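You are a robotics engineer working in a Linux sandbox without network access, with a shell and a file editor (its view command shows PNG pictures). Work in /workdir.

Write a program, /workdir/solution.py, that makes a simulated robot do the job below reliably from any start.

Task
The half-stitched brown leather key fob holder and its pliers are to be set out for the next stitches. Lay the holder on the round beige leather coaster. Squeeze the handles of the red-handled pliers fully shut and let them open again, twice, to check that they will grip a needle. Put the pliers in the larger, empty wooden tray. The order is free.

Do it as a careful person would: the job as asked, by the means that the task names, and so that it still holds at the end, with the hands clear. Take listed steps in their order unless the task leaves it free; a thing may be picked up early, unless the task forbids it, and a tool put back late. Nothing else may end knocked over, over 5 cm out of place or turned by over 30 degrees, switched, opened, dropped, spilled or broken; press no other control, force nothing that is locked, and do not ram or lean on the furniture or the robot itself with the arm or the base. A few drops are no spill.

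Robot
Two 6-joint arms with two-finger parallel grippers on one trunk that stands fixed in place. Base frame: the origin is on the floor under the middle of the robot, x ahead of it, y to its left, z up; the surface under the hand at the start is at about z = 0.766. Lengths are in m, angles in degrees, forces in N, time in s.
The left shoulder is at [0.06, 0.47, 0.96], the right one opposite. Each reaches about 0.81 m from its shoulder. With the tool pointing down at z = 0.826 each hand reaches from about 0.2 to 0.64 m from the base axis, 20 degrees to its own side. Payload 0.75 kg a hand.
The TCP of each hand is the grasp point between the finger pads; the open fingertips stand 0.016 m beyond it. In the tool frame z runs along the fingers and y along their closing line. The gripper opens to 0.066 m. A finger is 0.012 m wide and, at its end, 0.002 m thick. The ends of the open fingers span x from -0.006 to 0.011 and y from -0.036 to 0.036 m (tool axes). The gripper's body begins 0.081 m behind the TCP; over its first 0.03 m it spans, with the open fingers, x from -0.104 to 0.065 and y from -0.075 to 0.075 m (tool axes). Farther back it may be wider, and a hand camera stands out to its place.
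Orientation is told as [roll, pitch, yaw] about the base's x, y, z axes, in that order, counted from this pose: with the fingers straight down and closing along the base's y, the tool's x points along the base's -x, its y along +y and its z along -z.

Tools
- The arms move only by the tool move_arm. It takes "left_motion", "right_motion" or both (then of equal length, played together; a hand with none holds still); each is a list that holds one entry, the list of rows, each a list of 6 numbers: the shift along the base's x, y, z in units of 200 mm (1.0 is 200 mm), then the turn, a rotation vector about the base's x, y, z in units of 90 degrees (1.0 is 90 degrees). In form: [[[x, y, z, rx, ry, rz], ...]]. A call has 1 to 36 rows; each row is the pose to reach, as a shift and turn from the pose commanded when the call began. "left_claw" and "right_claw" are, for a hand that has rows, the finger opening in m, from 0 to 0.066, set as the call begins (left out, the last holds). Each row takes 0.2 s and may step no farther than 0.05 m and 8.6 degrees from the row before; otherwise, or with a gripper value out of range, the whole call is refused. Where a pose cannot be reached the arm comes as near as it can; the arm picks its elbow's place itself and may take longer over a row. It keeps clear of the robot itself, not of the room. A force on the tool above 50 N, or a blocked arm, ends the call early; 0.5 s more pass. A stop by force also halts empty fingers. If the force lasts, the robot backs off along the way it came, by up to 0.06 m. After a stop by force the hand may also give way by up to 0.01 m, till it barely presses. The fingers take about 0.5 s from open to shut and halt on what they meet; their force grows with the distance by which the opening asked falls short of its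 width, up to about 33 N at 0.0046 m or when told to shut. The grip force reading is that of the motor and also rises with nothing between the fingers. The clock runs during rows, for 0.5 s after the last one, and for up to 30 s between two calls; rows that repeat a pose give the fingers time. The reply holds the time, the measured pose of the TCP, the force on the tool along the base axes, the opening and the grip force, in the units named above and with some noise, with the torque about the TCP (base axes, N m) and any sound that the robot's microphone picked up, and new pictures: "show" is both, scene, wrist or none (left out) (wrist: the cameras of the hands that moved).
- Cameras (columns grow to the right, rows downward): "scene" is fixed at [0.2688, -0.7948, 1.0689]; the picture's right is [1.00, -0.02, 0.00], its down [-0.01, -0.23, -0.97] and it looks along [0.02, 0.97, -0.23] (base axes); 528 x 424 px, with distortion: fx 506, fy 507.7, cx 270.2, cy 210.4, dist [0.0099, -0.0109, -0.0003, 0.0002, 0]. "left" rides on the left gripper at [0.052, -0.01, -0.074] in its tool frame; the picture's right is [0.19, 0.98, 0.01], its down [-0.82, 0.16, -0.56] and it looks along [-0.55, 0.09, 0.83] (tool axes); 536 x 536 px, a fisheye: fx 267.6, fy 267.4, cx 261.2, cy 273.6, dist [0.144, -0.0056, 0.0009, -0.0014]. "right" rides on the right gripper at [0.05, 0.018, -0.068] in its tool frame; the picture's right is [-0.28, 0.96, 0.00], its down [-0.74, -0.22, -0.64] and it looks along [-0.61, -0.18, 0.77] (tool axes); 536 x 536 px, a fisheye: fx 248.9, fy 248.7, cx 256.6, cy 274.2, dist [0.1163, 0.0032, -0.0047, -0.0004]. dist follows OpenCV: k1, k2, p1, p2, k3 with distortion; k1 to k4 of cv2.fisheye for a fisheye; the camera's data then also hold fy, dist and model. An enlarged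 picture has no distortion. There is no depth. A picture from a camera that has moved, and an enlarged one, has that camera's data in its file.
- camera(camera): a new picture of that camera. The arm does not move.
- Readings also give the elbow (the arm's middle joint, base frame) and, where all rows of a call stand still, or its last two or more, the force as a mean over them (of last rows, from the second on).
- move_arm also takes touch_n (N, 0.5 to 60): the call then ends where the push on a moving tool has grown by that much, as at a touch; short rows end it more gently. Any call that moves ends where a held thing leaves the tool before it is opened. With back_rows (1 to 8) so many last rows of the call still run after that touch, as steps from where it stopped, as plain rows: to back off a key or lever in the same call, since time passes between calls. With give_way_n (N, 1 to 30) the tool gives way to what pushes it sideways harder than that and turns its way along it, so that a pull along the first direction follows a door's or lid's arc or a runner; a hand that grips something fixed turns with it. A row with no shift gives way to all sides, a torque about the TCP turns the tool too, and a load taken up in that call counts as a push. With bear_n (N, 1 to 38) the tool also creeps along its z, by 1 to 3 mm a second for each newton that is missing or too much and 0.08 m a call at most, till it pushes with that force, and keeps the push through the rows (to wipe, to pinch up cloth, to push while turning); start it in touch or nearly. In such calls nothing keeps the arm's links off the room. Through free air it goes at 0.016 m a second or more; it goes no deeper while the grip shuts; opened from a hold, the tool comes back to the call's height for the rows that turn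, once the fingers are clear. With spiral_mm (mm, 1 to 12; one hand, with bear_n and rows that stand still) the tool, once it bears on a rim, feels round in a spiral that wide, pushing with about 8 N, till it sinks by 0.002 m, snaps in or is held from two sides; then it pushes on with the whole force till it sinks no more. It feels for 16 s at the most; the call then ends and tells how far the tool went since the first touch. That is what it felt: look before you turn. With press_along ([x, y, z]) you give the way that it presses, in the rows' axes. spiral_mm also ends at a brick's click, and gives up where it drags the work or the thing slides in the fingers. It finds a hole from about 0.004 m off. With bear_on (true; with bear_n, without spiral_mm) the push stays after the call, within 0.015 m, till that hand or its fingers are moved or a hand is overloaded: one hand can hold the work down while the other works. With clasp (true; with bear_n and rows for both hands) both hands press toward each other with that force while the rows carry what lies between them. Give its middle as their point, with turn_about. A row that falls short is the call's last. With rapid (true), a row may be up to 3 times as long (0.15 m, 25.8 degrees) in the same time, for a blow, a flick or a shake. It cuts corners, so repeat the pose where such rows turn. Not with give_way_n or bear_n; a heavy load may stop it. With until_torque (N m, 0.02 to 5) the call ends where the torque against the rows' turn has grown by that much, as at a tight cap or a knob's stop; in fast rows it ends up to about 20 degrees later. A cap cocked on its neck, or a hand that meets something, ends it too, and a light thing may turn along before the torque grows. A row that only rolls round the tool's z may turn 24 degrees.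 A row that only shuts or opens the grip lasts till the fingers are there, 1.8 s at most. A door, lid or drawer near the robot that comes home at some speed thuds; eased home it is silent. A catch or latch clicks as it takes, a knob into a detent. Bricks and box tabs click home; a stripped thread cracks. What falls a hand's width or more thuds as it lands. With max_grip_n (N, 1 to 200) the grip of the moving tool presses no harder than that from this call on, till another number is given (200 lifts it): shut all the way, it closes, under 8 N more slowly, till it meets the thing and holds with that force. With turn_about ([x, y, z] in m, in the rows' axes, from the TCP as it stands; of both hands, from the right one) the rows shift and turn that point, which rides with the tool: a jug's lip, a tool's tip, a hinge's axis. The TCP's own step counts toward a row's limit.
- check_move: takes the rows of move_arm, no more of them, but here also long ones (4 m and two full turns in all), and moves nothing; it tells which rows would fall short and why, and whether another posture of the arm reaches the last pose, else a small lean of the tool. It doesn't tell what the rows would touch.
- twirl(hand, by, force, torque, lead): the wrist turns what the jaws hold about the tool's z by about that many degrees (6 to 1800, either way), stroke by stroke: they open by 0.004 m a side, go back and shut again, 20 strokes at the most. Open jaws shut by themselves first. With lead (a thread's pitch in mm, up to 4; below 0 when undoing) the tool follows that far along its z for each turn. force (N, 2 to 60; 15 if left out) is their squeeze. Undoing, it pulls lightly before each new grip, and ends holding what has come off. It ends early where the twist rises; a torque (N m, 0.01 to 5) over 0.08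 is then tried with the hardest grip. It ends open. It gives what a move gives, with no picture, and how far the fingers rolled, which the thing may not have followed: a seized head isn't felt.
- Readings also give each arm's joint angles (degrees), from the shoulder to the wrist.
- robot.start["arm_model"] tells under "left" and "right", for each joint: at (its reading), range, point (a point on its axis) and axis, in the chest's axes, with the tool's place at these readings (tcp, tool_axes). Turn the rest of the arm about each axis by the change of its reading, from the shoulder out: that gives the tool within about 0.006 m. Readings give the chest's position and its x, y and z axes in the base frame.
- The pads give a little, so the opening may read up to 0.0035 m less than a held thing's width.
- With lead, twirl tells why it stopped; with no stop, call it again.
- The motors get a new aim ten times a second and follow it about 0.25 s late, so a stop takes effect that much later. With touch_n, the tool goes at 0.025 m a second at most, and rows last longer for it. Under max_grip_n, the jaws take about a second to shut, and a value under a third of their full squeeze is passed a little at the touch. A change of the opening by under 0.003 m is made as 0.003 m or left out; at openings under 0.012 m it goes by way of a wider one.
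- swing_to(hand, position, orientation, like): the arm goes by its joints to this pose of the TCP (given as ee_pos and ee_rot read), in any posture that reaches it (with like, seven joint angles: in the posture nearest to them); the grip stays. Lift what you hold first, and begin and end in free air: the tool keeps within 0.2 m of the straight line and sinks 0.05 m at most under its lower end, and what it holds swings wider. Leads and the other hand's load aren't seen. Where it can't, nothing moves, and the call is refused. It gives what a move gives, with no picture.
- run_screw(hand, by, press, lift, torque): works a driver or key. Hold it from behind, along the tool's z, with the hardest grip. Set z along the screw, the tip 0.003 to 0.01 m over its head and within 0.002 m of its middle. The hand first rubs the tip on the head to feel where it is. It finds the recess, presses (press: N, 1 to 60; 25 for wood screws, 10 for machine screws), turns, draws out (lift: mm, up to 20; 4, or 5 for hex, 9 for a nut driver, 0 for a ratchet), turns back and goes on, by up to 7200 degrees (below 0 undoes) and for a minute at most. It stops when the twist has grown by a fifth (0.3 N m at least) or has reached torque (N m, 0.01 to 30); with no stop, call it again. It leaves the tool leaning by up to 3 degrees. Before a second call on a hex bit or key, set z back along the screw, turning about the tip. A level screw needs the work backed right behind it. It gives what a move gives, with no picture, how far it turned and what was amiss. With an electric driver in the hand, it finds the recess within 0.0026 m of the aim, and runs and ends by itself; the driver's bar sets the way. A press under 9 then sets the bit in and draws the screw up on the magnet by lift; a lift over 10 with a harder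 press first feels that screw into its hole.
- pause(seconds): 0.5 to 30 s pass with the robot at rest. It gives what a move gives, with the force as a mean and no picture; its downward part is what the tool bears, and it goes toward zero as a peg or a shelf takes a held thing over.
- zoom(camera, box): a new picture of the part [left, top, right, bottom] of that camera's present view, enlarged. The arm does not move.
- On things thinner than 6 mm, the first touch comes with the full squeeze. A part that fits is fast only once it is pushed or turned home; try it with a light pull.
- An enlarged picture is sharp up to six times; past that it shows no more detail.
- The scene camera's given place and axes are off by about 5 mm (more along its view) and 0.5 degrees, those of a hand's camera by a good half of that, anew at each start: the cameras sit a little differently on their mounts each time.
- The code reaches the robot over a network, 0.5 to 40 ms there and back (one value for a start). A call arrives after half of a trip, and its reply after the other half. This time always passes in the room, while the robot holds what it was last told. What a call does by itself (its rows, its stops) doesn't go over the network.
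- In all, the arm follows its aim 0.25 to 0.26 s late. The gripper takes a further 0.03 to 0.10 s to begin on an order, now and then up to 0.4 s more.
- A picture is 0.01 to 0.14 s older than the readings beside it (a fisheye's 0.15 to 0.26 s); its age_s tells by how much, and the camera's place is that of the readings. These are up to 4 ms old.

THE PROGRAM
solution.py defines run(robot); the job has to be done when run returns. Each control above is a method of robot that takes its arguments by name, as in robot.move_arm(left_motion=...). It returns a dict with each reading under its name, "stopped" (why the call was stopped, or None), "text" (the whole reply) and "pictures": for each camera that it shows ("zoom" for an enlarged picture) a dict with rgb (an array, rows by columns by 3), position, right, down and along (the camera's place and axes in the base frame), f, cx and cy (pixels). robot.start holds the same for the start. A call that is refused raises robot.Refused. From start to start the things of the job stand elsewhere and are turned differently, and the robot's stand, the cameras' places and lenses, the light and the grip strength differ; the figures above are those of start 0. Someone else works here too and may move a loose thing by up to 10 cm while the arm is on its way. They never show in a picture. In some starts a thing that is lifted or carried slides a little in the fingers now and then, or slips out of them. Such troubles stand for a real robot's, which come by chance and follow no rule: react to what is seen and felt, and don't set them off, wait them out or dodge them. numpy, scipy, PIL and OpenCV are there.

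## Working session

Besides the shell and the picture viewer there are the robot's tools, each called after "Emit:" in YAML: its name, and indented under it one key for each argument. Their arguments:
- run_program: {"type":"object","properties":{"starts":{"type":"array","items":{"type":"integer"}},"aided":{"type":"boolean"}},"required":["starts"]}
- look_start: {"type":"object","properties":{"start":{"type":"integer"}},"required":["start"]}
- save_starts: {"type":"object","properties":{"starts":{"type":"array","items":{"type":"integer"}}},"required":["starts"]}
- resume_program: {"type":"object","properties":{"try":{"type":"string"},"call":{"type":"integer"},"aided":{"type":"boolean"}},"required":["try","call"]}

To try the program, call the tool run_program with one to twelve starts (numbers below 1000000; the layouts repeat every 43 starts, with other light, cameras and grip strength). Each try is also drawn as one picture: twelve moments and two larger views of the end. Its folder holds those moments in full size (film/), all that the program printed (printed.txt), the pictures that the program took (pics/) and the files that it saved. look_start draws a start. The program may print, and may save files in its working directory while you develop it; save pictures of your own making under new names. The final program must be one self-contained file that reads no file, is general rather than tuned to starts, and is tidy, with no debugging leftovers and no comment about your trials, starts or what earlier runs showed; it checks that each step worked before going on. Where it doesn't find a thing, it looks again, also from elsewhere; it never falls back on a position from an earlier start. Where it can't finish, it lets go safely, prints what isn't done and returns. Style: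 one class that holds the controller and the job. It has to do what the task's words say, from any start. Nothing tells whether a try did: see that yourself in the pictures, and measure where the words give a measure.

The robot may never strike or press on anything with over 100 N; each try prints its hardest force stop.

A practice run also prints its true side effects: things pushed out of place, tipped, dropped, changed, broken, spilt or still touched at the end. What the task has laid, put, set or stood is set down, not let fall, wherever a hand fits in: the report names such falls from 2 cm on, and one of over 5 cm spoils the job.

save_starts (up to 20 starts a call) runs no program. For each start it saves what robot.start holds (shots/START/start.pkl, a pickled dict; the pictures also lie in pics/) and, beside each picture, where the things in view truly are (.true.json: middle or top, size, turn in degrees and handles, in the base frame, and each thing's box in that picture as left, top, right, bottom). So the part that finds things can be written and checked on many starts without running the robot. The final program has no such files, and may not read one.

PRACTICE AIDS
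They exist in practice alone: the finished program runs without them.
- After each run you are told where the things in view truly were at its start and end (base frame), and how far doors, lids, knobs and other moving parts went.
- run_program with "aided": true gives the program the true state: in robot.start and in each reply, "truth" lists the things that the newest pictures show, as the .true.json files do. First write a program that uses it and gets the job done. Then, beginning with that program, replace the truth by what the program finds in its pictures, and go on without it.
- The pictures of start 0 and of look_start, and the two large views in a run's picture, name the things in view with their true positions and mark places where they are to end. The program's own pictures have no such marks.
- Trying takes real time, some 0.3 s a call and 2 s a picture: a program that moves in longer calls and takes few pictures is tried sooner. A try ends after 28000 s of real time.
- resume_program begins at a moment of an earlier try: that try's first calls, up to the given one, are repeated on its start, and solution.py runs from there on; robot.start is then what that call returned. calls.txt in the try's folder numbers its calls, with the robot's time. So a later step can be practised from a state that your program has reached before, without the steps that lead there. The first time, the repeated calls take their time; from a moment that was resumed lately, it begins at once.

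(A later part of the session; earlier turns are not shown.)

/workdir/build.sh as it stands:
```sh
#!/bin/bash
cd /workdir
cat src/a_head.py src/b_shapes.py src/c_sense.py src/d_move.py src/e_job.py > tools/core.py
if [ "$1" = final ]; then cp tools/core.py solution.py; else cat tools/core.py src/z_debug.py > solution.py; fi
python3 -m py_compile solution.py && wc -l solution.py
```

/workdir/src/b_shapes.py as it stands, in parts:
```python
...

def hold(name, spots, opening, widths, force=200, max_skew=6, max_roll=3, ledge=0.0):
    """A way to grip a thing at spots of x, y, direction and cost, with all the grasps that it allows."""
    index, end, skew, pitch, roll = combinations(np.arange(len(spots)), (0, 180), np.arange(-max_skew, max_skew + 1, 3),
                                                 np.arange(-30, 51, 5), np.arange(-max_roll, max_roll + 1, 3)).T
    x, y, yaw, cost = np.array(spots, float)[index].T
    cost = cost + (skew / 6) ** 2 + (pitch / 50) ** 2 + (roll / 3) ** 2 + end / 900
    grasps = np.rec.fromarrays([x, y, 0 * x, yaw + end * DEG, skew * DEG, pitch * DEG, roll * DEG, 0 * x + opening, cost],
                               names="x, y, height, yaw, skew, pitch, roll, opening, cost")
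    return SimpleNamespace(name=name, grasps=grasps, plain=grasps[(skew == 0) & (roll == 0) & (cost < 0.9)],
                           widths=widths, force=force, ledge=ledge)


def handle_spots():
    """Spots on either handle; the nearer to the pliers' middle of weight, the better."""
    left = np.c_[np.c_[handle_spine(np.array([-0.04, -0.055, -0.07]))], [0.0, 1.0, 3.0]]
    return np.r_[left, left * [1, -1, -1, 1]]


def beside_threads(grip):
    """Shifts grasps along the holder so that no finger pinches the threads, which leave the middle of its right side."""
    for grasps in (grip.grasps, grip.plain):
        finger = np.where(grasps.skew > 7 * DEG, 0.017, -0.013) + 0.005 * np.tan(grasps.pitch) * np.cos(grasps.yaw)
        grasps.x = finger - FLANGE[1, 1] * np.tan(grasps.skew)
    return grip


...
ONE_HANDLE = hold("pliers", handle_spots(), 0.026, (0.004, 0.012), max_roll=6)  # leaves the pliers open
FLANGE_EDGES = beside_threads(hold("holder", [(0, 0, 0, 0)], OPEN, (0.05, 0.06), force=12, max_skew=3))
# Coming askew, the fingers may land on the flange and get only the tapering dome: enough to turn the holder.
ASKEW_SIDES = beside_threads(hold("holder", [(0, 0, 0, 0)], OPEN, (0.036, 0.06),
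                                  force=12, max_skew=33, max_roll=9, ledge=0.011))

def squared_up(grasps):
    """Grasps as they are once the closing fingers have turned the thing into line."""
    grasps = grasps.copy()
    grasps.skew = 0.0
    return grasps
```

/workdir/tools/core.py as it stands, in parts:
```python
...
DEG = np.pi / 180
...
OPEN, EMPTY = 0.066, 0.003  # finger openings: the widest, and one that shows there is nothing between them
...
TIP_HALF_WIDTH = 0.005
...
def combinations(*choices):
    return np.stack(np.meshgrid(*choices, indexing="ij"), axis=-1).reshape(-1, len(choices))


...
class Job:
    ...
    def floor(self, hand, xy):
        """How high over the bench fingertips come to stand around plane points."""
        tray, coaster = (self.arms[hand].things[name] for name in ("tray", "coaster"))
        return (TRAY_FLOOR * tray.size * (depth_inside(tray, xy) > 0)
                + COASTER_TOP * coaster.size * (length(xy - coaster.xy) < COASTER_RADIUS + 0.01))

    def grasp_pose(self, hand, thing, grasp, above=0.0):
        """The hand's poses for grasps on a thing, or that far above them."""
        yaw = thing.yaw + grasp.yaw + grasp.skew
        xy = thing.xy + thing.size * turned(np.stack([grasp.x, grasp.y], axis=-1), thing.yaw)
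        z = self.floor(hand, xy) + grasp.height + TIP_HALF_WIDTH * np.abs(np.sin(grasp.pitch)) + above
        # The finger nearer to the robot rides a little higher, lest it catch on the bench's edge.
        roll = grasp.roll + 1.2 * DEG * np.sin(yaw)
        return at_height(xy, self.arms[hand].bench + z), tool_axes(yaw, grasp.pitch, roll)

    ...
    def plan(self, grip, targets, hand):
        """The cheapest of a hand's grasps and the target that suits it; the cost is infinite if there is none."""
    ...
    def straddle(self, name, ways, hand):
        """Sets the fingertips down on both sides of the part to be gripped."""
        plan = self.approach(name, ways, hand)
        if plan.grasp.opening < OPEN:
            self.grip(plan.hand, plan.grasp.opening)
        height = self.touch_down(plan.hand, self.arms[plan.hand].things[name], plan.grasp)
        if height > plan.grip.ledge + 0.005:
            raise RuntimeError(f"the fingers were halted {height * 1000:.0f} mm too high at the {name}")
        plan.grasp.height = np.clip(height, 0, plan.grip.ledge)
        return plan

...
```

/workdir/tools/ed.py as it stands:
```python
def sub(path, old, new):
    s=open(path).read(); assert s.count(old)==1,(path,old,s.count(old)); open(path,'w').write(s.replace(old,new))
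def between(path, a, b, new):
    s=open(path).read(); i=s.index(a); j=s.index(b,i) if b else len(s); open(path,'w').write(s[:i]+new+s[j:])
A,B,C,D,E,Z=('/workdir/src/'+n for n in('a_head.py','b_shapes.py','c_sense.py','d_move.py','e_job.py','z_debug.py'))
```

Emit:
resume_program:
  try: "010_start16"
  call: 208
  aided: true

```text
start 16: the program ran to its end; ended at 416 s after 25 calls; force stops 0; side effects: none; picture: runs/018_start16/film.png
truly, at the start (base frame, m): leather key fob holder middle [0.537, 0.067, 0.758], turned -142.0 degrees; leather coaster blank middle [0.326, 0.22, 0.749], turned 152.0 degrees; pliers handle middle [0.296, 0.023, 0.751], turned to 11.0 degrees (shut 11.0, open 0.0); needle-nose pliers middle [0.31, 0.004, 0.751], turned 16.0 degrees; finished work tray middle [0.351, -0.154, 0.759], turned 175.0 degrees; broken needle point middle [0.416, 0.193, 0.747], turned -36.0 degrees; spare harness needle middle [0.432, 0.196, 0.747], turned -28.0 degrees; thread burner button middle [0.492, -0.192, 0.763], slid to -0.0 (shut 0.0, open 0.002); thread burner middle [0.49, -0.18, 0.755], turned -82.0 degrees; spare harness needle middle [0.432, 0.117, 0.747], turned -95.0 degrees; clamp screw middle [0.478, 0.341, 0.825], turned to 0.0 degrees (shut 0.0, open 720.0); spare harness needle middle [0.47, 0.128, 0.747], turned -121.0 degrees; opened needle packet middle [0.476, 0.269, 0.748], its own corners [[0.438, 0.295, 0.747], [0.454, 0.23, 0.747], [0.513, 0.244, 0.747], [0.498, 0.309, 0.747]], 100% lying open; bone folder middle [0.519, 0.202, 0.75], turned -19.0 degrees; harness needle middle [0.544, -0.046, 0.747], turned 125.0 degrees; car key fob unlock button middle [0.522, 0.064, 0.762], slid to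 -0.0 (shut 0.0, open 0.001)
truly, at the end (base frame, m): leather key fob holder middle [0.384, 0.035, 0.758], turned 179.0 degrees; leather coaster blank middle [0.326, 0.22, 0.749], turned 152.0 degrees; pliers handle middle [0.347, -0.14, 0.757], turned to 11.0 degrees (shut 11.0, open 0.0); needle-nose pliers middle [0.355, -0.163, 0.757], turned 0.0 degrees; finished work tray middle [0.353, -0.151, 0.759], turned 175.0 degrees; car key fob lock button middle [0.369, 0.028, 0.762], slid to -0.0 (shut 0.0, open 0.001); car key fob unlock button middle [0.369, 0.041, 0.762], slid to -0.0 (shut 0.0, open 0.001); car key fob middle [0.386, 0.034, 0.755], turned 179.0 degrees; thread tail middle [0.396, -0.013, 0.748]; waxed thread middle [0.421, -0.031, 0.748]; spare harness needle middle [0.432, 0.117, 0.747], turned -95.0 degrees; spare harness needle middle [0.47, 0.128, 0.747], turned -121.0 degrees; waxed thread middle [0.526, 0.019, 0.753]; broken needle point middle [0.416, 0.193, 0.747], turned -36.0 degrees; spare harness needle middle [0.432, 0.196, 0.747], turned -28.0 degrees; clamp jaw middle [0.471, 0.413, 0.827], slid to 0.0 (shut 0.0, open 0.007)
truly, parts that move: pliers handle turns from 11 (shut) to 0 (open) degrees: 11 at the start, 11 to 11 on the way, 11 at the end; thread burner button slides from 0 (shut) to 2 (open) mm: -0 at the start, -0 to -0 on the way, -0 at the end; clamp screw turns from 0 (shut) to 720 (open) degrees: 0 at the start, 0 to 0 on the way, 0 at the end; car key fob unlock button slides from 0 (shut) to 1 (open) mm: -0 at the start, -0 to -0 on the way, -0 at the end; clamp jaw slides from 0 (shut) to 7 (open) mm: 0 at the start, 0 to 0 on the way, 0 at the end; car key fob lock button slides from 0 (shut) to 1 (open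) mm: -0 at the start, -0 to -0 on the way, -0 at the end
```

```bash
cd /workdir && cat runs/018_start16/printed.txt; cut -c1-160 runs/018_start16/log.txt | sed 's/needle \[[^]]*\] y0.0 t0//'; ./build.sh
```

```text
[1 t393]   TRUE zoom  leathe [384.  39. 758.] y170.0 t1 joint 11.0
[1 t393] grip right 66.0 -> 65.5 0.2 tip [380.6  44.8   5.9]
[2 t395]   TRUE zoom  leathe [382.  34. 768.] y173.0 t35 joint 11.0
[2 t395]   move right [380.6  44.8  40. ] err [ 1.4  2.7 -1. ] [ 0.9 -0.3  0.1] F [9.3, 27.3, -8.6] open 65.5 str 578.8
[3 t398]   TRUE zoom  leathe [376.  19. 771.] y175.0 t42 joint 11.0
[3 t398]   move right [378.9  33.4  42.2] err [-1.4 -0.1 -0.4] [-0.7  0.5 -0.5] F [4.0, 11.0, -7.2] open 65.5 str 577.3
[4 t399]   not confirmed holder xy [383.8  36.4] yaw -39.5 size 0.626 lift 0.0 score 0.00/0.00 seen 1.00
[4 t399] MISS holder right 1 xy [375.8  22.6] yaw 17.8 size 0.970 lift 0.0 score 0.49/0.49 seen 1.00 [0.36, 0.29, 0.28]
[5 t402]   TRUE zoom  leathe [376.  19. 771.] y175.0 t42 joint 11.0
[5 t402] grip right 66.0 -> 65.5 0.1 tip [377.6  33.4  41.8]
[6 t403]   TRUE zoom  leathe [377.  19. 764.] y176.0 t23 joint 11.0
[6 t403]   move right [378.9  33.4  32.2] err [-0.4 -1.5 -2.7] [-0.1  0.1  0.3] F [13.4, 29.3, -6.0] open 65.5 str 572.5
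[7 t405]   TRUE zoom  leathe [383.  34. 758.] y179.0 t1 joint 11.0
[7 t405] grip right 14.0 -> 14.1 0.1 tip [379.2  31.4  29. ]
[8 t408]   TRUE zoom  leathe [384.  35. 758.] y179.0 t0 joint 11.0
[8 t408]   move right [378.9  33.4   6.2] err [ 2.   3.3 15.7] [ 1.  -0.7  0.4] F [-6.1, -13.7, 13.7] open 15.1 str 572.9
[9 t410]   TRUE zoom  leathe [384.  35. 758.] y179.0 t0 joint 11.0
[9 t410] grip right 66.0 -> 65.9 0.1 tip [379.3  36.4  10.5]
[10 t411]   TRUE zoom  leathe [384.  35. 758.] y179.0 t0 joint 11.0
[10 t411]   move right [378.9  33.4  42.2] err [ 0.  -0.8 -4.2] [-0.6  0.3  0.1] F [-0.1, -1.3, -8.2] open 65.9 str 575.8
[11 t412]   not confirmed holder xy [378.4  43.3] yaw -17.2 size 0.961 lift 0.0 score 0.19/0.19 seen 1.00
[11 t412] see holder right 1 xy [378.1  38. ] yaw -0.9 size 0.961 lift 0.0 score 0.59/0.59 seen 1.00 [0.32, 0.29, 0.25]
[12 t414]   TRUE zoom  leathe [384.  35. 758.] y179.0 t0 joint 11.0
[12 t414]   move right [378.9  32.6  50. ] err [0.2 0.1 0.4] [ 0. -0.  0.] F [1.0, 0.7, -8.5] open 65.9 str 576.5
[13 t416]   TRUE zoom  leathe [384.  35. 758.] y179.0 t0 joint 11.0
[13 t416]   move right [379.1  32.7 110. ] err [1.6 1.3 2.9] [ 0.4 -0.3 -0.4] F [3.2, 5.6, -6.9] open 65.9 str 584.1
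1306 solution.py
```

Emit:
run_program:
  starts: [16,43,44,45,57,62]
  aided: true

```text
start 16: the program ran to its end; ended at 269 s after 126 calls; force stops 0; side effects: none; picture: runs/019_start16/film.png
truly, at the start (base frame, m): leather key fob holder middle [0.537, 0.067, 0.758], turned -142.0 degrees; leather coaster blank middle [0.326, 0.22, 0.749], turned 152.0 degrees; pliers handle middle [0.296, 0.023, 0.751], turned to 11.0 degrees (shut 11.0, open 0.0); needle-nose pliers middle [0.31, 0.004, 0.751], turned 16.0 degrees; finished work tray middle [0.351, -0.154, 0.759], turned 175.0 degrees; broken needle point middle [0.416, 0.193, 0.747], turned -36.0 degrees; spare harness needle middle [0.432, 0.196, 0.747], turned -28.0 degrees; thread burner button middle [0.492, -0.192, 0.763], slid to -0.0 (shut 0.0, open 0.002); thread burner middle [0.49, -0.18, 0.755], turned -82.0 degrees; spare harness needle middle [0.432, 0.117, 0.747], turned -95.0 degrees; clamp screw middle [0.478, 0.341, 0.825], turned to 0.0 degrees (shut 0.0, open 720.0); spare harness needle middle [0.47, 0.128, 0.747], turned -121.0 degrees; opened needle packet middle [0.476, 0.269, 0.748], its own corners [[0.438, 0.295, 0.747], [0.454, 0.23, 0.747], [0.513, 0.244, 0.747], [0.498, 0.309, 0.747]], 100% lying open; bone folder middle [0.519, 0.202, 0.75], turned -19.0 degrees; harness needle middle [0.544, -0.046, 0.747], turned 125.0 degrees; car key fob unlock button middle [0.522, 0.064, 0.762], slid to -0.0 (shut 0.0, open 0.001)
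truly, at the end (base frame, m): leather key fob holder middle [0.327, 0.223, 0.761], turned -114.0 degrees; leather coaster blank middle [0.326, 0.222, 0.749], turned 151.0 degrees; pliers handle middle [0.352, -0.166, 0.757], turned to 11.0 degrees (shut 11.0, open 0.0); needle-nose pliers middle [0.344, -0.144, 0.757], turned -180.0 degrees; finished work tray middle [0.354, -0.149, 0.759], turned 175.0 degrees; clamp jaw middle [0.471, 0.413, 0.827], slid to 0.0 (shut 0.0, open 0.007); clamp screw middle [0.478, 0.341, 0.825], turned to 0.0 degrees (shut 0.0, open 720.0); car key fob middle [0.328, 0.225, 0.759], turned -113.0 degrees; car key fob unlock button middle [0.315, 0.212, 0.765], slid to -0.0 (shut 0.0, open 0.001); car key fob lock button middle [0.327, 0.207, 0.765], slid to -0.0 (shut 0.0, open 0.001); leather offcut middle [0.473, 0.511, 0.748], turned 35.0 degrees; lid middle [0.567, 0.428, 0.869], turned -86.0 degrees; opened needle packet middle [0.476, 0.269, 0.748], its own corners [[0.438, 0.295, 0.747], [0.454, 0.23, 0.747], [0.513, 0.244, 0.747], [0.498, 0.309, 0.747]], 100% lying open; edge gum bottle middle [0.567, 0.428, 0.81], turned -86.0 degrees; leather offcut middle [0.533, 0.52, 0.748], turned -15.0 degrees; leather wallet back middle [0.567, -0.436, 0.75], turned -81.0 degrees
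truly, parts that move: pliers handle turns from 11 (shut) to 0 (open) degrees: 11 at the start, -0 to 11 on the way, 11 at the end; thread burner button slides from 0 (shut) to 2 (open) mm: -0 at the start, -0 to -0 on the way, -0 at the end; clamp screw turns from 0 (shut) to 720 (open) degrees: 0 at the start, 0 to 0 on the way, 0 at the end; car key fob unlock button slides from 0 (shut) to 1 (open) mm: -0 at the start, -0 to -0 on the way, -0 at the end; clamp jaw slides from 0 (shut) to 7 (open) mm: 0 at the start, 0 to 0 on the way, 0 at the end; car key fob lock button slides from 0 (shut) to 1 (open) mm: -0 at the start, -0 to -0 on the way, -0 at the end
calls 126 cpu 59

start 43: the program ran to its end; ended at 302 s after 156 calls; force stops 0; side effects: none; picture: runs/019_start43/film.png
truly, at the start (base frame, m): leather key fob holder middle [0.597, 0.079, 0.777], turned -148.0 degrees; leather coaster blank middle [0.435, 0.24, 0.767], turned 91.0 degrees; pliers handle middle [0.267, 0.051, 0.77], turned to 11.0 degrees (shut 11.0, open 0.0); needle-nose pliers middle [0.29, 0.059, 0.77], turned 88.0 degrees; finished work tray middle [0.356, -0.15, 0.778], turned 56.0 degrees; thread burner middle [0.522, -0.125, 0.774], turned -74.0 degrees; thread burner button middle [0.526, -0.137, 0.782], slid to -0.0 (shut 0.0, open 0.002); waxed thread middle [0.588, -0.031, 0.766]; car key fob unlock button middle [0.58, 0.077, 0.781], slid to -0.0 (shut 0.0, open 0.001); thread tail middle [0.598, 0.041, 0.766]; harness needle middle [0.637, -0.011, 0.766], turned 134.0 degrees; thread spool middle [0.599, -0.282, 0.786], turned -64.0 degrees; pencil middle [0.65, -0.17, 0.769], turned -158.0 degrees; clamp screw middle [0.565, 0.368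, 0.847], turned to 0.0 degrees (shut 0.0, open 720.0); opened needle packet middle [0.555, 0.294, 0.766], its own corners [[0.519, 0.324, 0.766], [0.528, 0.256, 0.766], [0.59, 0.264, 0.766], [0.582, 0.332, 0.766]], 100% lying open; waxed thread middle [0.649, 0.082, 0.769]
truly, at the end (base frame, m): leather key fob holder middle [0.437, 0.24, 0.781], turned 123.0 degrees; leather coaster blank middle [0.439, 0.237, 0.767], turned 91.0 degrees; pliers handle middle [0.335, -0.143, 0.776], turned to 11.0 degrees (shut 11.0, open 0.0); needle-nose pliers middle [0.359, -0.138, 0.776], turned 82.0 degrees; finished work tray middle [0.355, -0.146, 0.778], turned 56.0 degrees; pen pot middle [0.386, 0.574, 0.812], turned -174.0 degrees; car key fob lock button middle [0.423, 0.249, 0.785], slid to -0.0 (shut 0.0, open 0.001); car key fob unlock button middle [0.434, 0.256, 0.784], slid to -0.0 (shut 0.0, open 0.001); car key fob middle [0.438, 0.238, 0.778], turned 123.0 degrees; clamp jaw middle [0.566, 0.442, 0.848], slid to 0.0 (shut 0.0, open 0.008); clamp screw middle [0.565, 0.368, 0.847], turned to 0.0 degrees (shut 0.0, open 720.0); leather wallet back middle [0.573, -0.443, 0.769], turned -87.0 degrees; opened needle packet middle [0.555, 0.294, 0.766], its own corners [[0.519, 0.324, 0.766], [0.528, 0.256, 0.766], [0.59, 0.264, 0.766], [0.582, 0.332, 0.766]], 100% lying open; leather offcut middle [0.578, 0.544, 0.767], turned 29.0 degrees; thread spool middle [0.599, -0.282, 0.786], turned -64.0 degrees; dyeing board middle [0.618, -0.444, 0.767], turned -91.0 degrees
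truly, parts that move: pliers handle turns from 11 (shut) to 0 (open) degrees: 11 at the start, -0 to 11 on the way, 11 at the end; thread burner button slides from 0 (shut) to 2 (open) mm: -0 at the start, -0 to -0 on the way, -0 at the end; car key fob unlock button slides from 0 (shut) to 1 (open) mm: -0 at the start, -0 to -0 on the way, -0 at the end; clamp screw turns from 0 (shut) to 720 (open) degrees: 0 at the start, 0 to 0 on the way, 0 at the end; clamp jaw slides from 0 (shut) to 8 (open) mm: 0 at the start, 0 to 0 on the way, 0 at the end; car key fob lock button slides from 0 (shut) to 1 (open) mm: -0 at the start, -0 to -0 on the way, -0 at the end
calls 156 cpu 60

start 44: the program ran to its end; ended at 322 s after 158 calls; force stops 0; side effects: none; picture: runs/019_start44/film.png
truly, at the start (base frame, m): leather key fob holder middle [0.724, 0.216, 0.867], turned -146.0 degrees; leather coaster blank middle [0.496, 0.415, 0.857], turned -78.0 degrees; pliers handle middle [0.362, 0.174, 0.86], turned to 11.0 degrees (shut 11.0, open 0.0); needle-nose pliers middle [0.373, 0.2, 0.86], turned 137.0 degrees; finished work tray middle [0.487, -0.095, 0.869], turned -66.0 degrees; lid middle [0.574, -0.364, 1.014], turned -58.0 degrees; thread burner button middle [0.683, -0.019, 0.874], slid to -0.0 (shut 0.0, open 0.002)
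truly, at the end (base frame, m): leather key fob holder middle [0.494, 0.414, 0.871], turned -152.0 degrees; leather coaster blank middle [0.496, 0.415, 0.857], turned -78.0 degrees; pliers handle middle [0.46, -0.096, 0.867], turned to 11.0 degrees (shut 11.0, open 0.0); needle-nose pliers middle [0.465, -0.069, 0.866], turned 149.0 degrees; finished work tray middle [0.487, -0.095, 0.869], turned -66.0 degrees; car key fob unlock button middle [0.475, 0.412, 0.876], slid to -0.0 (shut 0.0, open 0.001); car key fob lock button middle [0.482, 0.399, 0.876], slid to -0.0 (shut 0.0, open 0.001); lid middle [0.574, -0.364, 1.014], turned -58.0 degrees; car key fob middle [0.496, 0.415, 0.868], turned -152.0 degrees; lid middle [0.468, 0.642, 0.991], turned 104.0 degrees; edge gum bottle middle [0.574, -0.364, 0.937], turned -58.0 degrees; thread tail middle [0.52, 0.365, 0.858]; saddle tan dye bottle middle [0.468, 0.642, 0.925], turned 104.0 degrees; spare harness needle middle [0.617, 0.323, 0.855], turned -160.0 degrees; waxed thread middle [0.606, 0.224, 0.858]
truly, parts that move: pliers handle turns from 11 (shut) to 0 (open) degrees: 11 at the start, -0 to 11 on the way, 11 at the end; thread burner button slides from 0 (shut) to 2 (open) mm: -0 at the start, -0 to -0 on the way, -0 at the end; clamp screw turns from 0 (shut) to 720 (open) degrees: 0 at the start, 0 to 0 on the way, 0 at the end; car key fob unlock button slides from 0 (shut) to 1 (open) mm: -0 at the start, -0 to -0 on the way, -0 at the end; clamp jaw slides from 0 (shut) to 9 (open) mm: 0 at the start, 0 to 0 on the way, 0 at the end; burnisher spindle turns from 0 (shut) to 360 (open) degrees: 0 at the start, 0 to 0 on the way, 0 at the end; car key fob lock button slides from 0 (shut) to 1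 (open) mm: -0 at the start, -0 to -0 on the way, -0 at the end
Trouble: slip
calls 158 cpu 61

start 45: the program ran to its end; ended at 348 s after 176 calls; force stops 0; side effects: none; picture: runs/019_start45/film.png
truly, at the start (base frame, m): leather key fob holder middle [0.635, 0.1, 0.794], turned -141.0 degrees; leather coaster blank middle [0.362, 0.249, 0.785], turned -20.0 degrees; pliers handle middle [0.355, 0.149, 0.788], turned to 11.0 degrees (shut 11.0, open 0.0); needle-nose pliers middle [0.354, 0.124, 0.787], turned -22.0 degrees; finished work tray middle [0.401, -0.279, 0.795], turned -40.0 degrees; thread burner middle [0.589, -0.111, 0.791], turned -12.0 degrees; waxed thread middle [0.572, 0.004, 0.785]; thread burner button middle [0.601, -0.113, 0.8], slid to -0.0 (shut 0.0, open 0.002); spare harness needle middle [0.526, 0.222, 0.783], turned -49.0 degrees; harness needle middle [0.62, -0.006, 0.783], turned 134.0 degrees; spare harness needle middle [0.57, 0.177, 0.783], turned -73.0 degrees; clamp screw middle [0.567, 0.386, 0.865], turned to 0.0 degrees (shut 0.0, open 720.0); spare harness needle middle [0.589, 0.162, 0.783], turned -117.0 degrees; opened needle packet middle [0.566, 0.311, 0.784], its own corners [[0.526, 0.337, 0.783], [0.544, 0.269, 0.783], [0.606, 0.285, 0.783], [0.588, 0.353, 0.783]], 100% lying open; bone folder middle [0.613, 0.241, 0.786], turned -18.0 degrees; thread spool middle [0.668, -0.237, 0.804], turned -92.0 degrees
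truly, at the end (base frame, m): leather key fob holder middle [0.362, 0.248, 0.798], turned 162.0 degrees; leather coaster blank middle [0.364, 0.248, 0.785], turned -20.0 degrees; pliers handle middle [0.415, -0.251, 0.793], turned to 11.0 degrees (shut 11.0, open 0.0); needle-nose pliers middle [0.416, -0.276, 0.793], turned -18.0 degrees; finished work tray middle [0.403, -0.278, 0.795], turned -40.0 degrees; car key fob unlock button middle [0.35, 0.259, 0.802], slid to -0.0 (shut 0.0, open 0.001); car key fob lock button middle [0.346, 0.246, 0.802], slid to -0.0 (shut 0.0, open 0.001); car key fob middle [0.365, 0.247, 0.795], turned 162.0 degrees; clamp jaw middle [0.559, 0.461, 0.867], slid to 0.0 (shut 0.0, open 0.008); clamp screw middle [0.567, 0.386, 0.865], turned to 0.0 degrees (shut 0.0, open 720.0); pen pot middle [0.549, -0.404, 0.828], turned 39.0 degrees; leather offcut middle [0.531, 0.56, 0.784], turned 34.0 degrees; opened needle packet middle [0.566, 0.311, 0.784], its own corners [[0.526, 0.337, 0.783], [0.544, 0.269, 0.783], [0.606, 0.285, 0.783], [0.588, 0.353, 0.783]], 100% lying open; spare harness needle middle [0.526, 0.222, 0.783], turned -49.0 degrees; bone folder middle [0.613, 0.241, 0.786], turned -18.0 degrees; spare harness needle middle [0.57, 0.177, 0.783], turned -73.0 degrees
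truly, parts that move: pliers handle turns from 11 (shut) to 0 (open) degrees: 11 at the start, -0 to 11 on the way, 11 at the end; thread burner button slides from 0 (shut) to 2 (open) mm: -0 at the start, -0 to -0 on the way, -0 at the end; clamp screw turns from 0 (shut) to 720 (open) degrees: 0 at the start, 0 to 0 on the way, 0 at the end; clamp jaw slides from 0 (shut) to 8 (open) mm: 0 at the start, 0 to 0 on the way, 0 at the end; car key fob unlock button slides from 0 (shut) to 1 (open) mm: -0 at the start, -0 to -0 on the way, -0 at the end; car key fob lock button slides from 0 (shut) to 1 (open) mm: -0 at the start, -0 to -0 on the way, -0 at the end
calls 176 cpu 68

start 57: the program ran to its end; ended at 299 s after 152 calls; force stops 0; side effects: none; picture: runs/019_start57/film.png
truly, at the start (base frame, m): leather key fob holder middle [0.592, 0.073, 0.768], turned -140.0 degrees; leather coaster blank middle [0.421, 0.145, 0.758], turned 124.0 degrees; pliers handle middle [0.313, 0.062, 0.761], turned to 11.0 degrees (shut 11.0, open 0.0); needle-nose pliers middle [0.3, 0.042, 0.761], turned -53.0 degrees; finished work tray middle [0.399, -0.237, 0.769], turned 2.0 degrees; spare harness needle middle [0.496, 0.086, 0.757], turned -107.0 degrees; thread burner middle [0.557, -0.196, 0.765], turned -60.0 degrees; thread burner button middle [0.563, -0.207, 0.773], slid to -0.0 (shut 0.0, open 0.002); clamp screw middle [0.524, 0.353, 0.837], turned to 0.0 degrees (shut 0.0, open 720.0); car key fob unlock button middle [0.577, 0.069, 0.772], slid to -0.0 (shut 0.0, open 0.001); lid middle [0.589, -0.33, 0.897], turned -133.0 degrees; opened needle packet middle [0.523, 0.279, 0.757], its own corners [[0.484, 0.304, 0.757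], [0.502, 0.238, 0.757], [0.562, 0.254, 0.757], [0.545, 0.32, 0.757]], 100% lying open; bone folder middle [0.57, 0.211, 0.759], turned -17.0 degrees; thread tail middle [0.599, 0.036, 0.757]; car key fob middle [0.594, 0.075, 0.765], turned -140.0 degrees; waxed thread middle [0.622, 0.008, 0.761]
truly, at the end (base frame, m): leather key fob holder middle [0.421, 0.146, 0.771], turned 160.0 degrees; leather coaster blank middle [0.423, 0.148, 0.758], turned 123.0 degrees; pliers handle middle [0.401, -0.222, 0.767], turned to 11.0 degrees (shut 11.0, open 0.0); needle-nose pliers middle [0.412, -0.244, 0.767], turned 8.0 degrees; finished work tray middle [0.403, -0.235, 0.769], turned 2.0 degrees; clamp jaw middle [0.515, 0.427, 0.839], slid to 0.0 (shut 0.0, open 0.008); lid middle [0.53, -0.442, 0.876], turned 161.0 degrees; clamp screw middle [0.524, 0.353, 0.837], turned to 0.0 degrees (shut 0.0, open 720.0); black dye bottle middle [0.53, -0.442, 0.819], turned 161.0 degrees; lid middle [0.589, -0.33, 0.897], turned -133.0 degrees; car key fob unlock button middle [0.41, 0.158, 0.775], slid to -0.0 (shut 0.0, open 0.001); opened needle packet middle [0.523, 0.279, 0.757], its own corners [[0.484, 0.304, 0.757], [0.502, 0.238, 0.757], [0.562, 0.254, 0.757], [0.545, 0.32, 0.757]], 100% lying open; car key fob lock button middle [0.405, 0.146, 0.775], slid to -0.0 (shut 0.0, open 0.001); edge gum bottle middle [0.589, -0.33, 0.829], turned -133.0 degrees; car key fob middle [0.424, 0.145, 0.769], turned 158.0 degrees; spare harness needle middle [0.495, 0.171, 0.757], turned -82.0 degrees
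truly, parts that move: pliers handle turns from 11 (shut) to 0 (open) degrees: 11 at the start, -0 to 11 on the way, 11 at the end; thread burner button slides from 0 (shut) to 2 (open) mm: -0 at the start, -0 to -0 on the way, -0 at the end; clamp screw turns from 0 (shut) to 720 (open) degrees: 0 at the start, 0 to 0 on the way, 0 at the end; car key fob unlock button slides from 0 (shut) to 1 (open) mm: -0 at the start, -0 to -0 on the way, -0 at the end; clamp jaw slides from 0 (shut) to 8 (open) mm: 0 at the start, 0 to 0 on the way, 0 at the end; car key fob lock button slides from 0 (shut) to 1 (open) mm: -0 at the start, -0 to -0 on the way, -0 at the end
calls 152 cpu 61

start 62: the program ran to its end; ended at 303 s after 152 calls; force stops 0; side effects: none; picture: runs/019_start62/film.png
truly, at the start (base frame, m): leather key fob holder middle [0.615, 0.074, 0.783], turned -142.0 degrees; leather coaster blank middle [0.347, 0.217, 0.774], turned -65.0 degrees; pliers handle middle [0.404, 0.12, 0.777], turned to 11.0 degrees (shut 11.0, open 0.0); needle-nose pliers middle [0.411, 0.096, 0.776], turned -4.0 degrees; finished work tray middle [0.411, -0.188, 0.784], turned 95.0 degrees; clamp screw middle [0.554, 0.361, 0.854], turned to 0.0 degrees (shut 0.0, open 720.0); spare harness needle middle [0.496, 0.182, 0.772], turned -128.0 degrees; thread burner middle [0.57, -0.141, 0.78], turned -118.0 degrees; spare harness needle middle [0.502, 0.156, 0.772], turned -93.0 degrees; clamp jaw middle [0.547, 0.436, 0.856], slid to 0.0 (shut 0.0, open 0.008); waxed thread middle [0.569, 0.003, 0.772]; opened needle packet middle [0.551, 0.286, 0.773], its own corners [[0.512, 0.312, 0.772], [0.528, 0.244, 0.772], [0.59, 0.259, 0.772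], [0.574, 0.327, 0.772]], 100% lying open; lid middle [0.599, -0.339, 0.881], turned -10.0 degrees; bone folder middle [0.596, 0.215, 0.775], turned -19.0 degrees; saddle tan dye bottle middle [0.599, -0.339, 0.828], turned -10.0 degrees; thread spool middle [0.639, -0.263, 0.795], turned -111.0 degrees
truly, at the end (base frame, m): leather key fob holder middle [0.348, 0.217, 0.787], turned 112.0 degrees; leather coaster blank middle [0.35, 0.214, 0.774], turned -65.0 degrees; pliers handle middle [0.4, -0.188, 0.783], turned to 11.0 degrees (shut 11.0, open 0.0); needle-nose pliers middle [0.424, -0.179, 0.782], turned 91.0 degrees; finished work tray middle [0.412, -0.187, 0.784], turned 95.0 degrees; lid middle [0.518, -0.45, 0.881], turned 5.0 degrees; car key fob unlock button middle [0.348, 0.233, 0.791], slid to -0.0 (shut 0.0, open 0.001); car key fob lock button middle [0.335, 0.228, 0.791], slid to -0.0 (shut 0.0, open 0.001); dark brown dye bottle middle [0.518, -0.45, 0.828], turned 5.0 degrees; car key fob middle [0.348, 0.214, 0.785], turned 113.0 degrees; clamp jaw middle [0.547, 0.436, 0.856], slid to 0.0 (shut 0.0, open 0.008); clamp screw middle [0.554, 0.361, 0.854], turned to 0.0 degrees (shut 0.0, open 720.0); lid middle [0.599, -0.339, 0.881], turned -10.0 degrees; opened needle packet middle [0.551, 0.286, 0.773], its own corners [[0.512, 0.312, 0.772], [0.528, 0.244, 0.772], [0.59, 0.259, 0.772], [0.574, 0.327, 0.772]], 100% lying open; saddle tan dye bottle middle [0.599, -0.339, 0.828], turned -10.0 degrees; leather offcut middle [0.59, 0.507, 0.773], turned -8.0 degrees
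truly, parts that move: pliers handle turns from 11 (shut) to 0 (open) degrees: 11 at the start, -0 to 11 on the way, 11 at the end; clamp screw turns from 0 (shut) to 720 (open) degrees: 0 at the start, 0 to 0 on the way, 0 at the end; clamp jaw slides from 0 (shut) to 8 (open) mm: 0 at the start, 0 to 0 on the way, 0 at the end; car key fob lock button slides from 0 (shut) to 1 (open) mm: -0 at the start, -0 to -0 on the way, -0 at the end; car key fob unlock button slides from 0 (shut) to 1 (open) mm: -0 at the start, -0 to -0 on the way, -0 at the end; thread burner button slides from 0 (shut) to 2 (open) mm: -0 at the start, -0 to -0 on the way, -0 at the end
calls 152 cpu 59
```

```bash
cd /workdir && python3 tools/held.py 019_start16 019_start43 019_start44 019_start45 019_start57 019_start62 2>&1 | cut -c1-260; grep -c "MISS" runs/019*/log.txt; grep -h "MISS\|not conf\|TROUBLE" runs/019*/log.txt | cut -c1-150
```

```text
== 019_start16

[53 t134] pliers right [-40.  18. 164.   0.   0.   0.] -> 6.5 24.1  z-0.0: [0,0,0,1] [-8,55,0,2]. [-8,55,1,0]
[79 t187] pliers right [-60.   0. 180.   0.   0.   0.] -> 37.4 23.9  z5.0:
[83 t192] pliers right [-60.   0. 180.   0.   0.   0.] -> 37.4 24.0  z5.5:
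[105 t228] holder right [-8.  0.  0.  0. 45.  0.] -> 54.4 11.4  z3.6: [-1,0,0,1]. [-3,3,-2,1]..
== 019_start43

[49 t116] pliers right [-40. -18.  16.   0.   5.   0.] -> 7.0 25.9  z0.1: [0,0,0,1]....
[75 t158] pliers right [-60.   0.   0.   0.  -5.   0.] -> 38.8 26.2  z5.8:
[79 t163] pliers right [-60.   0.   0.   0.  -5.   0.] -> 38.8 26.3  z5.9:
[102 t206] holder left [ -1.   0.   0. -15.  40.  -3.] -> 55.5 10.6  z4.9: [0,1,0,0] [1,-2,1,2]..
[129 t251] holder left [-10.   0.   0.   0.  30.   0.] -> 55.9 10.5  z2.7: [0,1,0,0]. [-4,-2,0,2]. [-4,-3,-1,0]
== 019_start44

[47 t116] pliers left [-40.  18. 164.   0.  35.   0.] -> 8.0 23.0  z4.5: [0,0,0,0]. [-15,0,0,2]. [-15,0,-1,0]
[76 t174] pliers right [-60.   0.   0.   0.  15.   0.] -> 43.8 21.5  z9.8:
[80 t178] pliers right [-60.   0.   0.   0.  15.   0.] -> 43.6 22.3  z9.8:
[102 t223] holder left [  1.   0.   0. -18.  45.  -6.] -> 56.2 10.1  z8.9: [104 t225] STOP row 4/5 slip
[105 t227] holder left [  1.   0.   0. -18.  45.  -6.] -> 24.4 23.2  z40.7: [2,-2,2,85]. [1,-1,5,89] [-1,-2,11,85] [-1,-2,14,82] [-2,0,36,79]
[135 t276] holder left [-7.  0.  0. -3. 45.  0.] -> 62.8 11.0  z3.8: [0,0,-1,1]. [4,4,-1,1]...
== 019_start45

[46 t122] pliers left [-40.  18. -16.   0.   0.   0.] -> 6.7 31.7  z-0.2: [0,0,1,0] [19,7,0,2]. [20,7,0,0]
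[73 t170] pliers right [-40. -18.  16.   0.  15.   0.] -> 6.7 31.7  z1.0: [0,0,1,0] [0,-8,-1,1]..
[98 t214] pliers right [-60.   0.   0.   0.   5.   0.] -> 38.9 31.9  z6.3:
[102 t219] pliers right [-60.   0.   0.   0.   5.   0.] -> 39.1 31.8  z6.2:
[125 t261] holder left [  2.   0.   0. -21.  40.  -6.] -> 55.2 9.6  z5.7: [0,0,0,0] [0,-2,0,2]. [0,-2,0,0]
[150 t303] holder left [-12.   0.   0.   0.  10.   0.] -> 56.4 9.8  z3.2: [0,1,0,2].. [-1,0,0,0]
== 019_start57

[46 t115] pliers right [-40. -18.  16.   0.  -5.   0.] -> 7.0 20.0  z2.8: [1,0,0,0] [2,18,0,2]. [1,19,0,0]
[71 t157] pliers right [-60.   0.   0.   0.  -5.   0.] -> 38.5 20.0  z7.0:
[75 t162] pliers right [-60.   0.   0.   0.  -5.   0.] -> 38.5 19.4  z7.1:
[98 t204] holder left [ -2.   0.   0. -15.  35.  -9.] -> 47.7 11.3  z7.3: [0,-1,-2,5]. [-2,-4,-2,4]..
[126 t250] holder left [-11.   0.   0.   0.  25.   0.] -> 55.1 11.7  z2.1: [-1,1,0,0]...
== 019_start62

[46 t112] pliers right [-40. -18.  16.   0.  35.   0.] -> 7.2 31.1  z1.6: [0,0,1,0] [-23,9,0,2] [-24,9,-1,0]..
[73 t160] pliers right [-60.   0.   0.   0.   0.   0.] -> 38.9 31.3  z7.1:
[77 t166] pliers right [-60.   0.   0.   0.   0.   0.] -> 38.9 30.5  z7.5:
[100 t210] holder left [  4.   0.   0. -24.  45.  -6.] -> 59.2 11.2  z7.4: [-8,0,0,1]. [-8,12,0,1]..
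[126 t255] holder left [-10.   0.   0.   0.  30.   0.] -> 56.3 12.1  z2.6: [0,1,0,0] [-7,-8,0,2]..
runs/019_start16/log.txt:0
runs/019_start43/log.txt:0
runs/019_start44/log.txt:1
runs/019_start45/log.txt:1
runs/019_start57/log.txt:0
runs/019_start62/log.txt:1
[33 t91]   not confirmed tray xy [ 331.2 -161. ] yaw 175.3 size 0.895 lift 0.0 score 0.33/0.33 seen 0.92
[40 t105]   not confirmed pliers xy [329.8  15.6] yaw 0.3 size 0.941 lift 0.4 score 0.03/0.03 seen 1.00
[68 t167]   not confirmed tray xy [ 345.6 -157.9] yaw 176.0 size 0.907 lift 0.0 score 0.55/0.55 seen 0.98
[32 t58] MISS coaster right 6 xy [ 629.5 -369.6] yaw -1.9 size 0.953 lift 0.0 score 0.43/0.43 seen 1.00 [0.36, 0.33, 0.0]
[68 t158]   not confirmed pliers xy [449.8 -42.9] yaw 145.0 size 1.074 lift 7.7 score 0.04/0.04 seen 1.00
[104 t225] TROUBLE the left hand was stopped: stopped in row 4 (left hand): the held thing left the tool; the
[117 t247]   not confirmed holder xy [705.2 255.7] yaw 37.7 size 1.135 lift 0.0 score 0.34/0.34 seen 1.00
[31 t58] MISS tray left 6 xy [226.5 138.4] yaw 90.7 size 0.914 lift 0.0 score 0.49/0.49 seen 1.00 [0.48, 0.47, 0.45]
[34 t98]   not confirmed tray xy [ 404.4 -270.2] yaw 139.1 size 0.944 lift 0.0 score 0.40/0.40 seen 1.00
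[31 t56] MISS holder left 6 xy [609.9  63.1] yaw 37.3 size 0.988 lift 0.0 score 0.49/0.49 seen 1.00 [0.32, 0.3, 0.0]
[90 t193]   not confirmed holder xy [618.7  69.7] yaw 37.4 size 1.003 lift 0.0 score 0.45/0.45 seen 0.80
[111 t228]   not confirmed holder xy [628.   84.7] yaw -17.5 size 0.995 lift 0.0 score 0.40/0.40 seen 1.00
```

```bash
cd /workdir && awk -F'[][ ]' '$2>=96 && $2<=120' runs/019_start44/log.txt | sed 's/needle \[[^]]*\] y[-0-9.]* t[0-9]*//; s/joint.*//' | grep -v " cal " | cut -c1-330
```

```text
[96 t213] same holder left 1 xy [741.1 236.1] yaw 36.2 size 1.172 lift 0.0 score 0.76/0.76 seen 0.94 []
[97 t215]   move left [742.  236.7  38.5] err [-2.   0.9  2.2] [-0.1 -0.5 -0.3] F [7.5, -4.1, 6.0] open 66.0 str 599.5
[98 t216] same holder left 1 xy [741.  235.9] yaw 35.6 size 1.177 lift 0.0 score 0.71/0.71 seen 1.00 []
[99 t218]   move left [741.9 236.5  16.5] err [ 0.3  1.2 -0.7] [0.2 0.1 0.3] F [-14.0, 6.0, 3.4] open 66.0 str 600.2
[100 t220]   move left [741.9 236.5  -0.5] err [2.8 0.7 8.8] [ 0.4 -1.2 -0.4] F [19.7, -11.4, 11.0] open 66.0 str 597.5
[101 t221] touch 4.8
[102 t223] grip left 0.0 -> 56.2 10.1 tip [743.7 236.1   8.9]
[102 t223]   TRUE shut  leathe [725. 212. 872.] y-151.0 t15 
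[103 t223] route [-30.   0.] False
[104 t225] STOP the left hand was stopped: stopped in row 4 (left hand): the held thing left the tool; the commanded pose is now the measured one 5 F [-17.2, 9.3, -0.2] open 32.6 tip [746.9 234.5 889.8]
[104 t225] TROUBLE the left hand was stopped: stopped in row 4 (left hand): the held thing left the tool; the
[105 t227]   TRUE held  leathe [725. 214. 887.] y-164.0 t85 
[105 t227] grip left 0.0 -> 24.4 23.2 tip [747.5 235.1  40.7]
[105 t227]   TRUE shut  leathe [725. 214. 887.] y-164.0 t85 
[106 t227] route [0. 0.] False
[107 t229]   TRUE held  leathe [691. 228. 887.] y-148.0 t85 
[107 t229]   move left [741.9 236.5  27.4] err [-30.1  14.6  11.1] [ 0.3 -1.3 -0.9] F [1.4, -0.5, 6.2] open 24.4 str 599.8
[108 t231]   TRUE held  leathe [691. 228. 887.] y-147.0 t86 
[108 t231]   move left [741.9 236.5  21.4] err [-29.3  14.4  16.7] [-0.1 -1.2 -0.4] F [-23.4, 10.8, 8.9] open 24.4 str 601.6
[109 t232]   TRUE held  leathe [692. 227. 887.] y-146.0 t89 
[109 t232]   move left [741.9 236.5  21.4] err [-28.1  12.8  14.3] [-0.8 -1.5 -0.8] F [-6.2, -1.1, 19.1] open 24.6 str 600.4
[110 t234]   TRUE held  leathe [691. 229. 887.] y-147.0 t85 
[110 t234]   move left [741.9 236.5  21.4] err [-27.8  15.5   8.4] [-0.7 -1.  -0.2] F [4.9, -6.2, 19.1] open 24.4 str 601.6
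[111 t235]   TRUE held  leathe [690. 230. 887.] y-147.0 t82 
[111 t235]   move left [741.9 236.5  21.4] err [-28.7  16.6   5.8] [-0.7 -0.6  0.2] F [-18.5, 10.6, 16.3] open 24.4 str 601.9
[112 t239]   TRUE held  leathe [688. 231. 888.] y-148.0 t79 
[112 t239]   move left [741.9 236.5   4.4] err [-29.8  15.9   1.7] [ 0.6  0.3 -1. ] F [-24.5, 11.8, 23.3] open 21.2 str 600.2
[113 t240]   TRUE held  leathe [688. 231. 888.] y-147.0 t77 
[113 t240] touch -2.3
[114 t242] grip left 66.0 -> 66.0 0.1 tip [709.3 246.7   8.4]
[115 t243]   move left [709.3 246.7  40. ] err [ 0.6  2.2 -0.5] [-0.   0.1  0.6] F [25.6, -14.4, -3.3] open 66.0 str 603.5
[116 t247]   move left [723.1 242.9  46.6] err [-55.8  25.   -2. ] [0.3 0.6 0.3] F [32.2, -15.3, -0.3] open 66.0 str 601.5
[117 t247]   not confirmed holder xy [705.2 255.7] yaw 37.7 size 1.135 lift 0.0 score 0.34/0.34 seen 1.00
[117 t247] see holder left 1 xy [697.2 249.7] yaw 37.5 size 1.137 lift 0.0 score 0.77/0.77 seen 1.00 [0.6, 0.38, 0.34]
[118 t250]   move left [667.2 267.9 110. ] err [-18.2  10.1  -8.3] [ 0.8  1.2 -0. ] F [12.5, -6.2, -3.3] open 66.0 str 602.3
[118 t250] plan holder left [-7.  0.  0. -3. 45. -3.] 2.86 on_coaster xy [503.8 427.6] yaw 27.5 size 1.137 lift 0.0
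[119 t251]   move left [649. 278. 150.] err [-19.7   8.4  -4.5] [ 0.1  1.  -0.1] F [-2.0, 0.8, -9.5] open 66.0 str 601.7
[120 t254]   move left [464.  431.3 150. ] err [-0.5  1.4  7.4] [-1.3  0.3  0.3] F [21.1, -3.0, 4.1] open 66.0 str 488.4
```

```bash
cd /workdir && PYTHONPATH=tools python3 - <<'EOF'
from ed import *
between(B,'def hold(','def handle_spots','''def hold(name, spots, opening, widths, force=200, max_skew=6, rolls=(-3, 0, 3)):
    """A way to grip a thing at spots of x, y, direction and cost, with all the grasps that it allows."""
    index, end, skew, pitch, roll = combinations(np.arange(len(spots)), (0, 180), np.arange(-max_skew, max_skew + 1, 3),
                                                 np.arange(-30, 51, 5), rolls).T
    x, y, yaw, cost = np.array(spots, float)[index].T
    cost = cost + (skew / 6) ** 2 + (pitch / 50) ** 2 + (roll / 3) ** 2 + end / 900
    columns = [x, y, 0 * x, yaw + end * DEG, skew * DEG, pitch * DEG, roll * DEG, 0 * x + opening, cost]
    grasps = np.rec.fromarrays(columns, names="x, y, height, yaw, skew, pitch, roll, opening, cost")
    return SimpleNamespace(name=name, grasps=grasps, plain=grasps[(skew == 0) & (roll == 0) & (cost < 0.9)],
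                           widths=widths, force=force)


''')
between(B,'def beside_threads','def squared_up','''def holder_hold(widths, **limits):
    """A light hold across the holder that keeps off the threads, which leave the middle of its right side."""
    grip = hold("holder", [(0, 0, 0, 0)], OPEN, widths, force=12, **limits)
    for grasps in (grip.grasps, grip.plain):
        grasps.x = (np.where(grasps.skew > 7 * DEG, 0.016, -0.012) - 0.012 * np.tan(grasps.skew)
                    + 0.003 * np.tan(grasps.pitch) * np.cos(grasps.yaw))
        grasps.y = -0.02 * grasps.roll * np.cos(grasps.yaw)
    return grip


BOTH_HANDLES = hold("pliers", [(-0.06, 0, 0, 0)], OPEN, (0.035, 0.042))
ONE_HANDLE = hold("pliers", handle_spots(), 0.026, (0.004, 0.012), rolls=(-6, -3, 0, 3, 6))  # leaves the pliers open
BOTH_EDGES = holder_hold((0.05, 0.06), max_skew=3)
# Tipped sideways, the upper finger passes over the flange to the dome, which leaves room to come askew.
EDGE_AND_DOME = holder_hold((0.044, 0.06), max_skew=30, rolls=(-10, 10))


''')
s=open(E).read().replace('FLANGE_EDGES','BOTH_EDGES').replace('ASKEW_SIDES','EDGE_AND_DOME'); open(E,'w').write(s)
sub(E,'''        z = self.floor(hand, xy) + grasp.height + TIP_HALF_WIDTH * np.abs(np.sin(grasp.pitch)) + above
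''','''        lowest_corner = TIP_HALF_WIDTH * np.abs(np.sin(grasp.pitch)) + grasp.opening / 2 * np.abs(np.sin(grasp.roll))
        z = self.floor(hand, xy) + grasp.height + lowest_corner + above
''')
sub(E,'''        if height > plan.grip.ledge + 0.005:''','''        if height > 0.005:''')
sub(E,'''        plan.grasp.height = np.clip(height, 0, plan.grip.ledge)
''','')
EOF
./build.sh; OMP_NUM_THREADS=1 python3 tools/offplan.py | sed 's/ p:.* turn0 cl[0-9]* | h/ h/'; grep -h -A1 "\] touch" runs/00[89]*/log.txt runs/01[09]*/log.txt | grep -B1 "0.0 ->" | grep touch | awk '{print $4}' | sort -n | tr '\n' ' '
```

```text
1307 solution.py
0 h:l [-10,0,-3,30,-10] c13.1 turn-40 cl152 RELAY 0.04 | h:l [-11,0,0,15,0] c0.1 turn0 cl97 1.8
1 h:l [-8,0,-6,45,-10] c14.9 turn-40 cl272 RELAY 0.06 | h:l [-11,0,0,20,0] c0.3 turn0 cl123 1.4
2 h:l [-6,0,-15,40,-10] c19.4 turn-60 cl133 RELAY 0.03 | h:l [-11,0,0,20,0] c0.2 turn0 cl160 3.5
3 h:r [-9,0,0,40,0] c0.9 turn20 cl134 0.4
4 h:r [-10,0,0,35,0] c0.6 turn20 cl1000 0.6
5 h:l [-9,0,-3,40,-10] c13.2 turn-40 cl327 RELAY 0.04 | h:l [-11,0,0,20,0] c0.2 turn0 cl371 1.5
6 h:r [-8,0,0,50,-3] c4.2 turn30 cl136 0.6
7 h:r [-11,0,0,25,0] c0.3 turn10 cl133 0.5
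8 h:l [-7,0,-9,45,-10] c16.0 turn-40 cl1000 RELAY 0.07 | h:l [-11,0,0,15,0] c0.1 turn0 cl1000 1.5
9 h:r [-11,0,0,20,0] c0.4 turn60 cl211 0.5
10 h:r [-10,0,0,30,0] c0.5 turn0 cl179 0.4
11 h:r [-11,0,0,10,0] c0.1 turn10 cl114 0.4
12 h:r [-11,0,0,25,0] c0.3 turn10 cl211 0.6
13 h:r [-10,0,0,35,0] c0.6 turn10 cl176 0.3
14 h:l [-7,0,-12,35,-10] c17.0 turn-60 cl130 RELAY 0.03 | h:l [-11,0,0,15,0] c0.2 turn0 cl140 1.7
15 h:l [-6,0,-12,45,-10] c17.5 turn-60 cl162 RELAY 0.03 | h:l [-11,0,0,25,0] c0.3 turn0 cl186 1.6
16 h:r [-9,0,0,45,0] c1.8 turn30 cl142 0.5
17 h:r [-11,0,0,20,0] c0.2 turn10 cl137 0.4
18 h:r [-11,0,0,25,0] c0.3 turn20 cl1000 0.4
19 h:l [-6,0,-15,40,-10] c19.7 turn-40 cl142 RELAY 0.07 | h:l [-11,0,0,10,0] c0.1 turn-10 cl147 1.7
-2.4 -1.8 -1.5 -1.3 -1.1 -1.0 -0.9 -0.9 -0.8 -0.8 -0.8 -0.8 -0.6 -0.6 -0.5 -0.5 -0.5 -0.5 -0.5 -0.5 -0.4 -0.4 -0.4 -0.3 -0.3 -0.2 -0.2 -0.1 -0.1 -0.1 -0.1 -0.1 -0.0 -0.0 -0.0 0.0 0.0 0.1 0.1 0.1 0.1 0.1 0.2 0.2 0.2 0.2 0.2 0.3 0.3 0.4 0.4 0.4 0.4 0.4 0.4 0.4 0.5 0.5 0.5 0.5 0.6 0.6 0.6 0.7 0.7 0.7 0.7 0.8 0.8 0.8 0.8 0.8 0.9 0.9 0.9 1.0 1.0 1.0 1.0 1.1 1.1 1.3 1.3 1.4 1.6 1.6 1.8 1.9 2.1 2.3 2.4 2.4 2.5 2.5 2.9 3.2 3.7 3.9 4.0 4.8 5.0 5.4 
```

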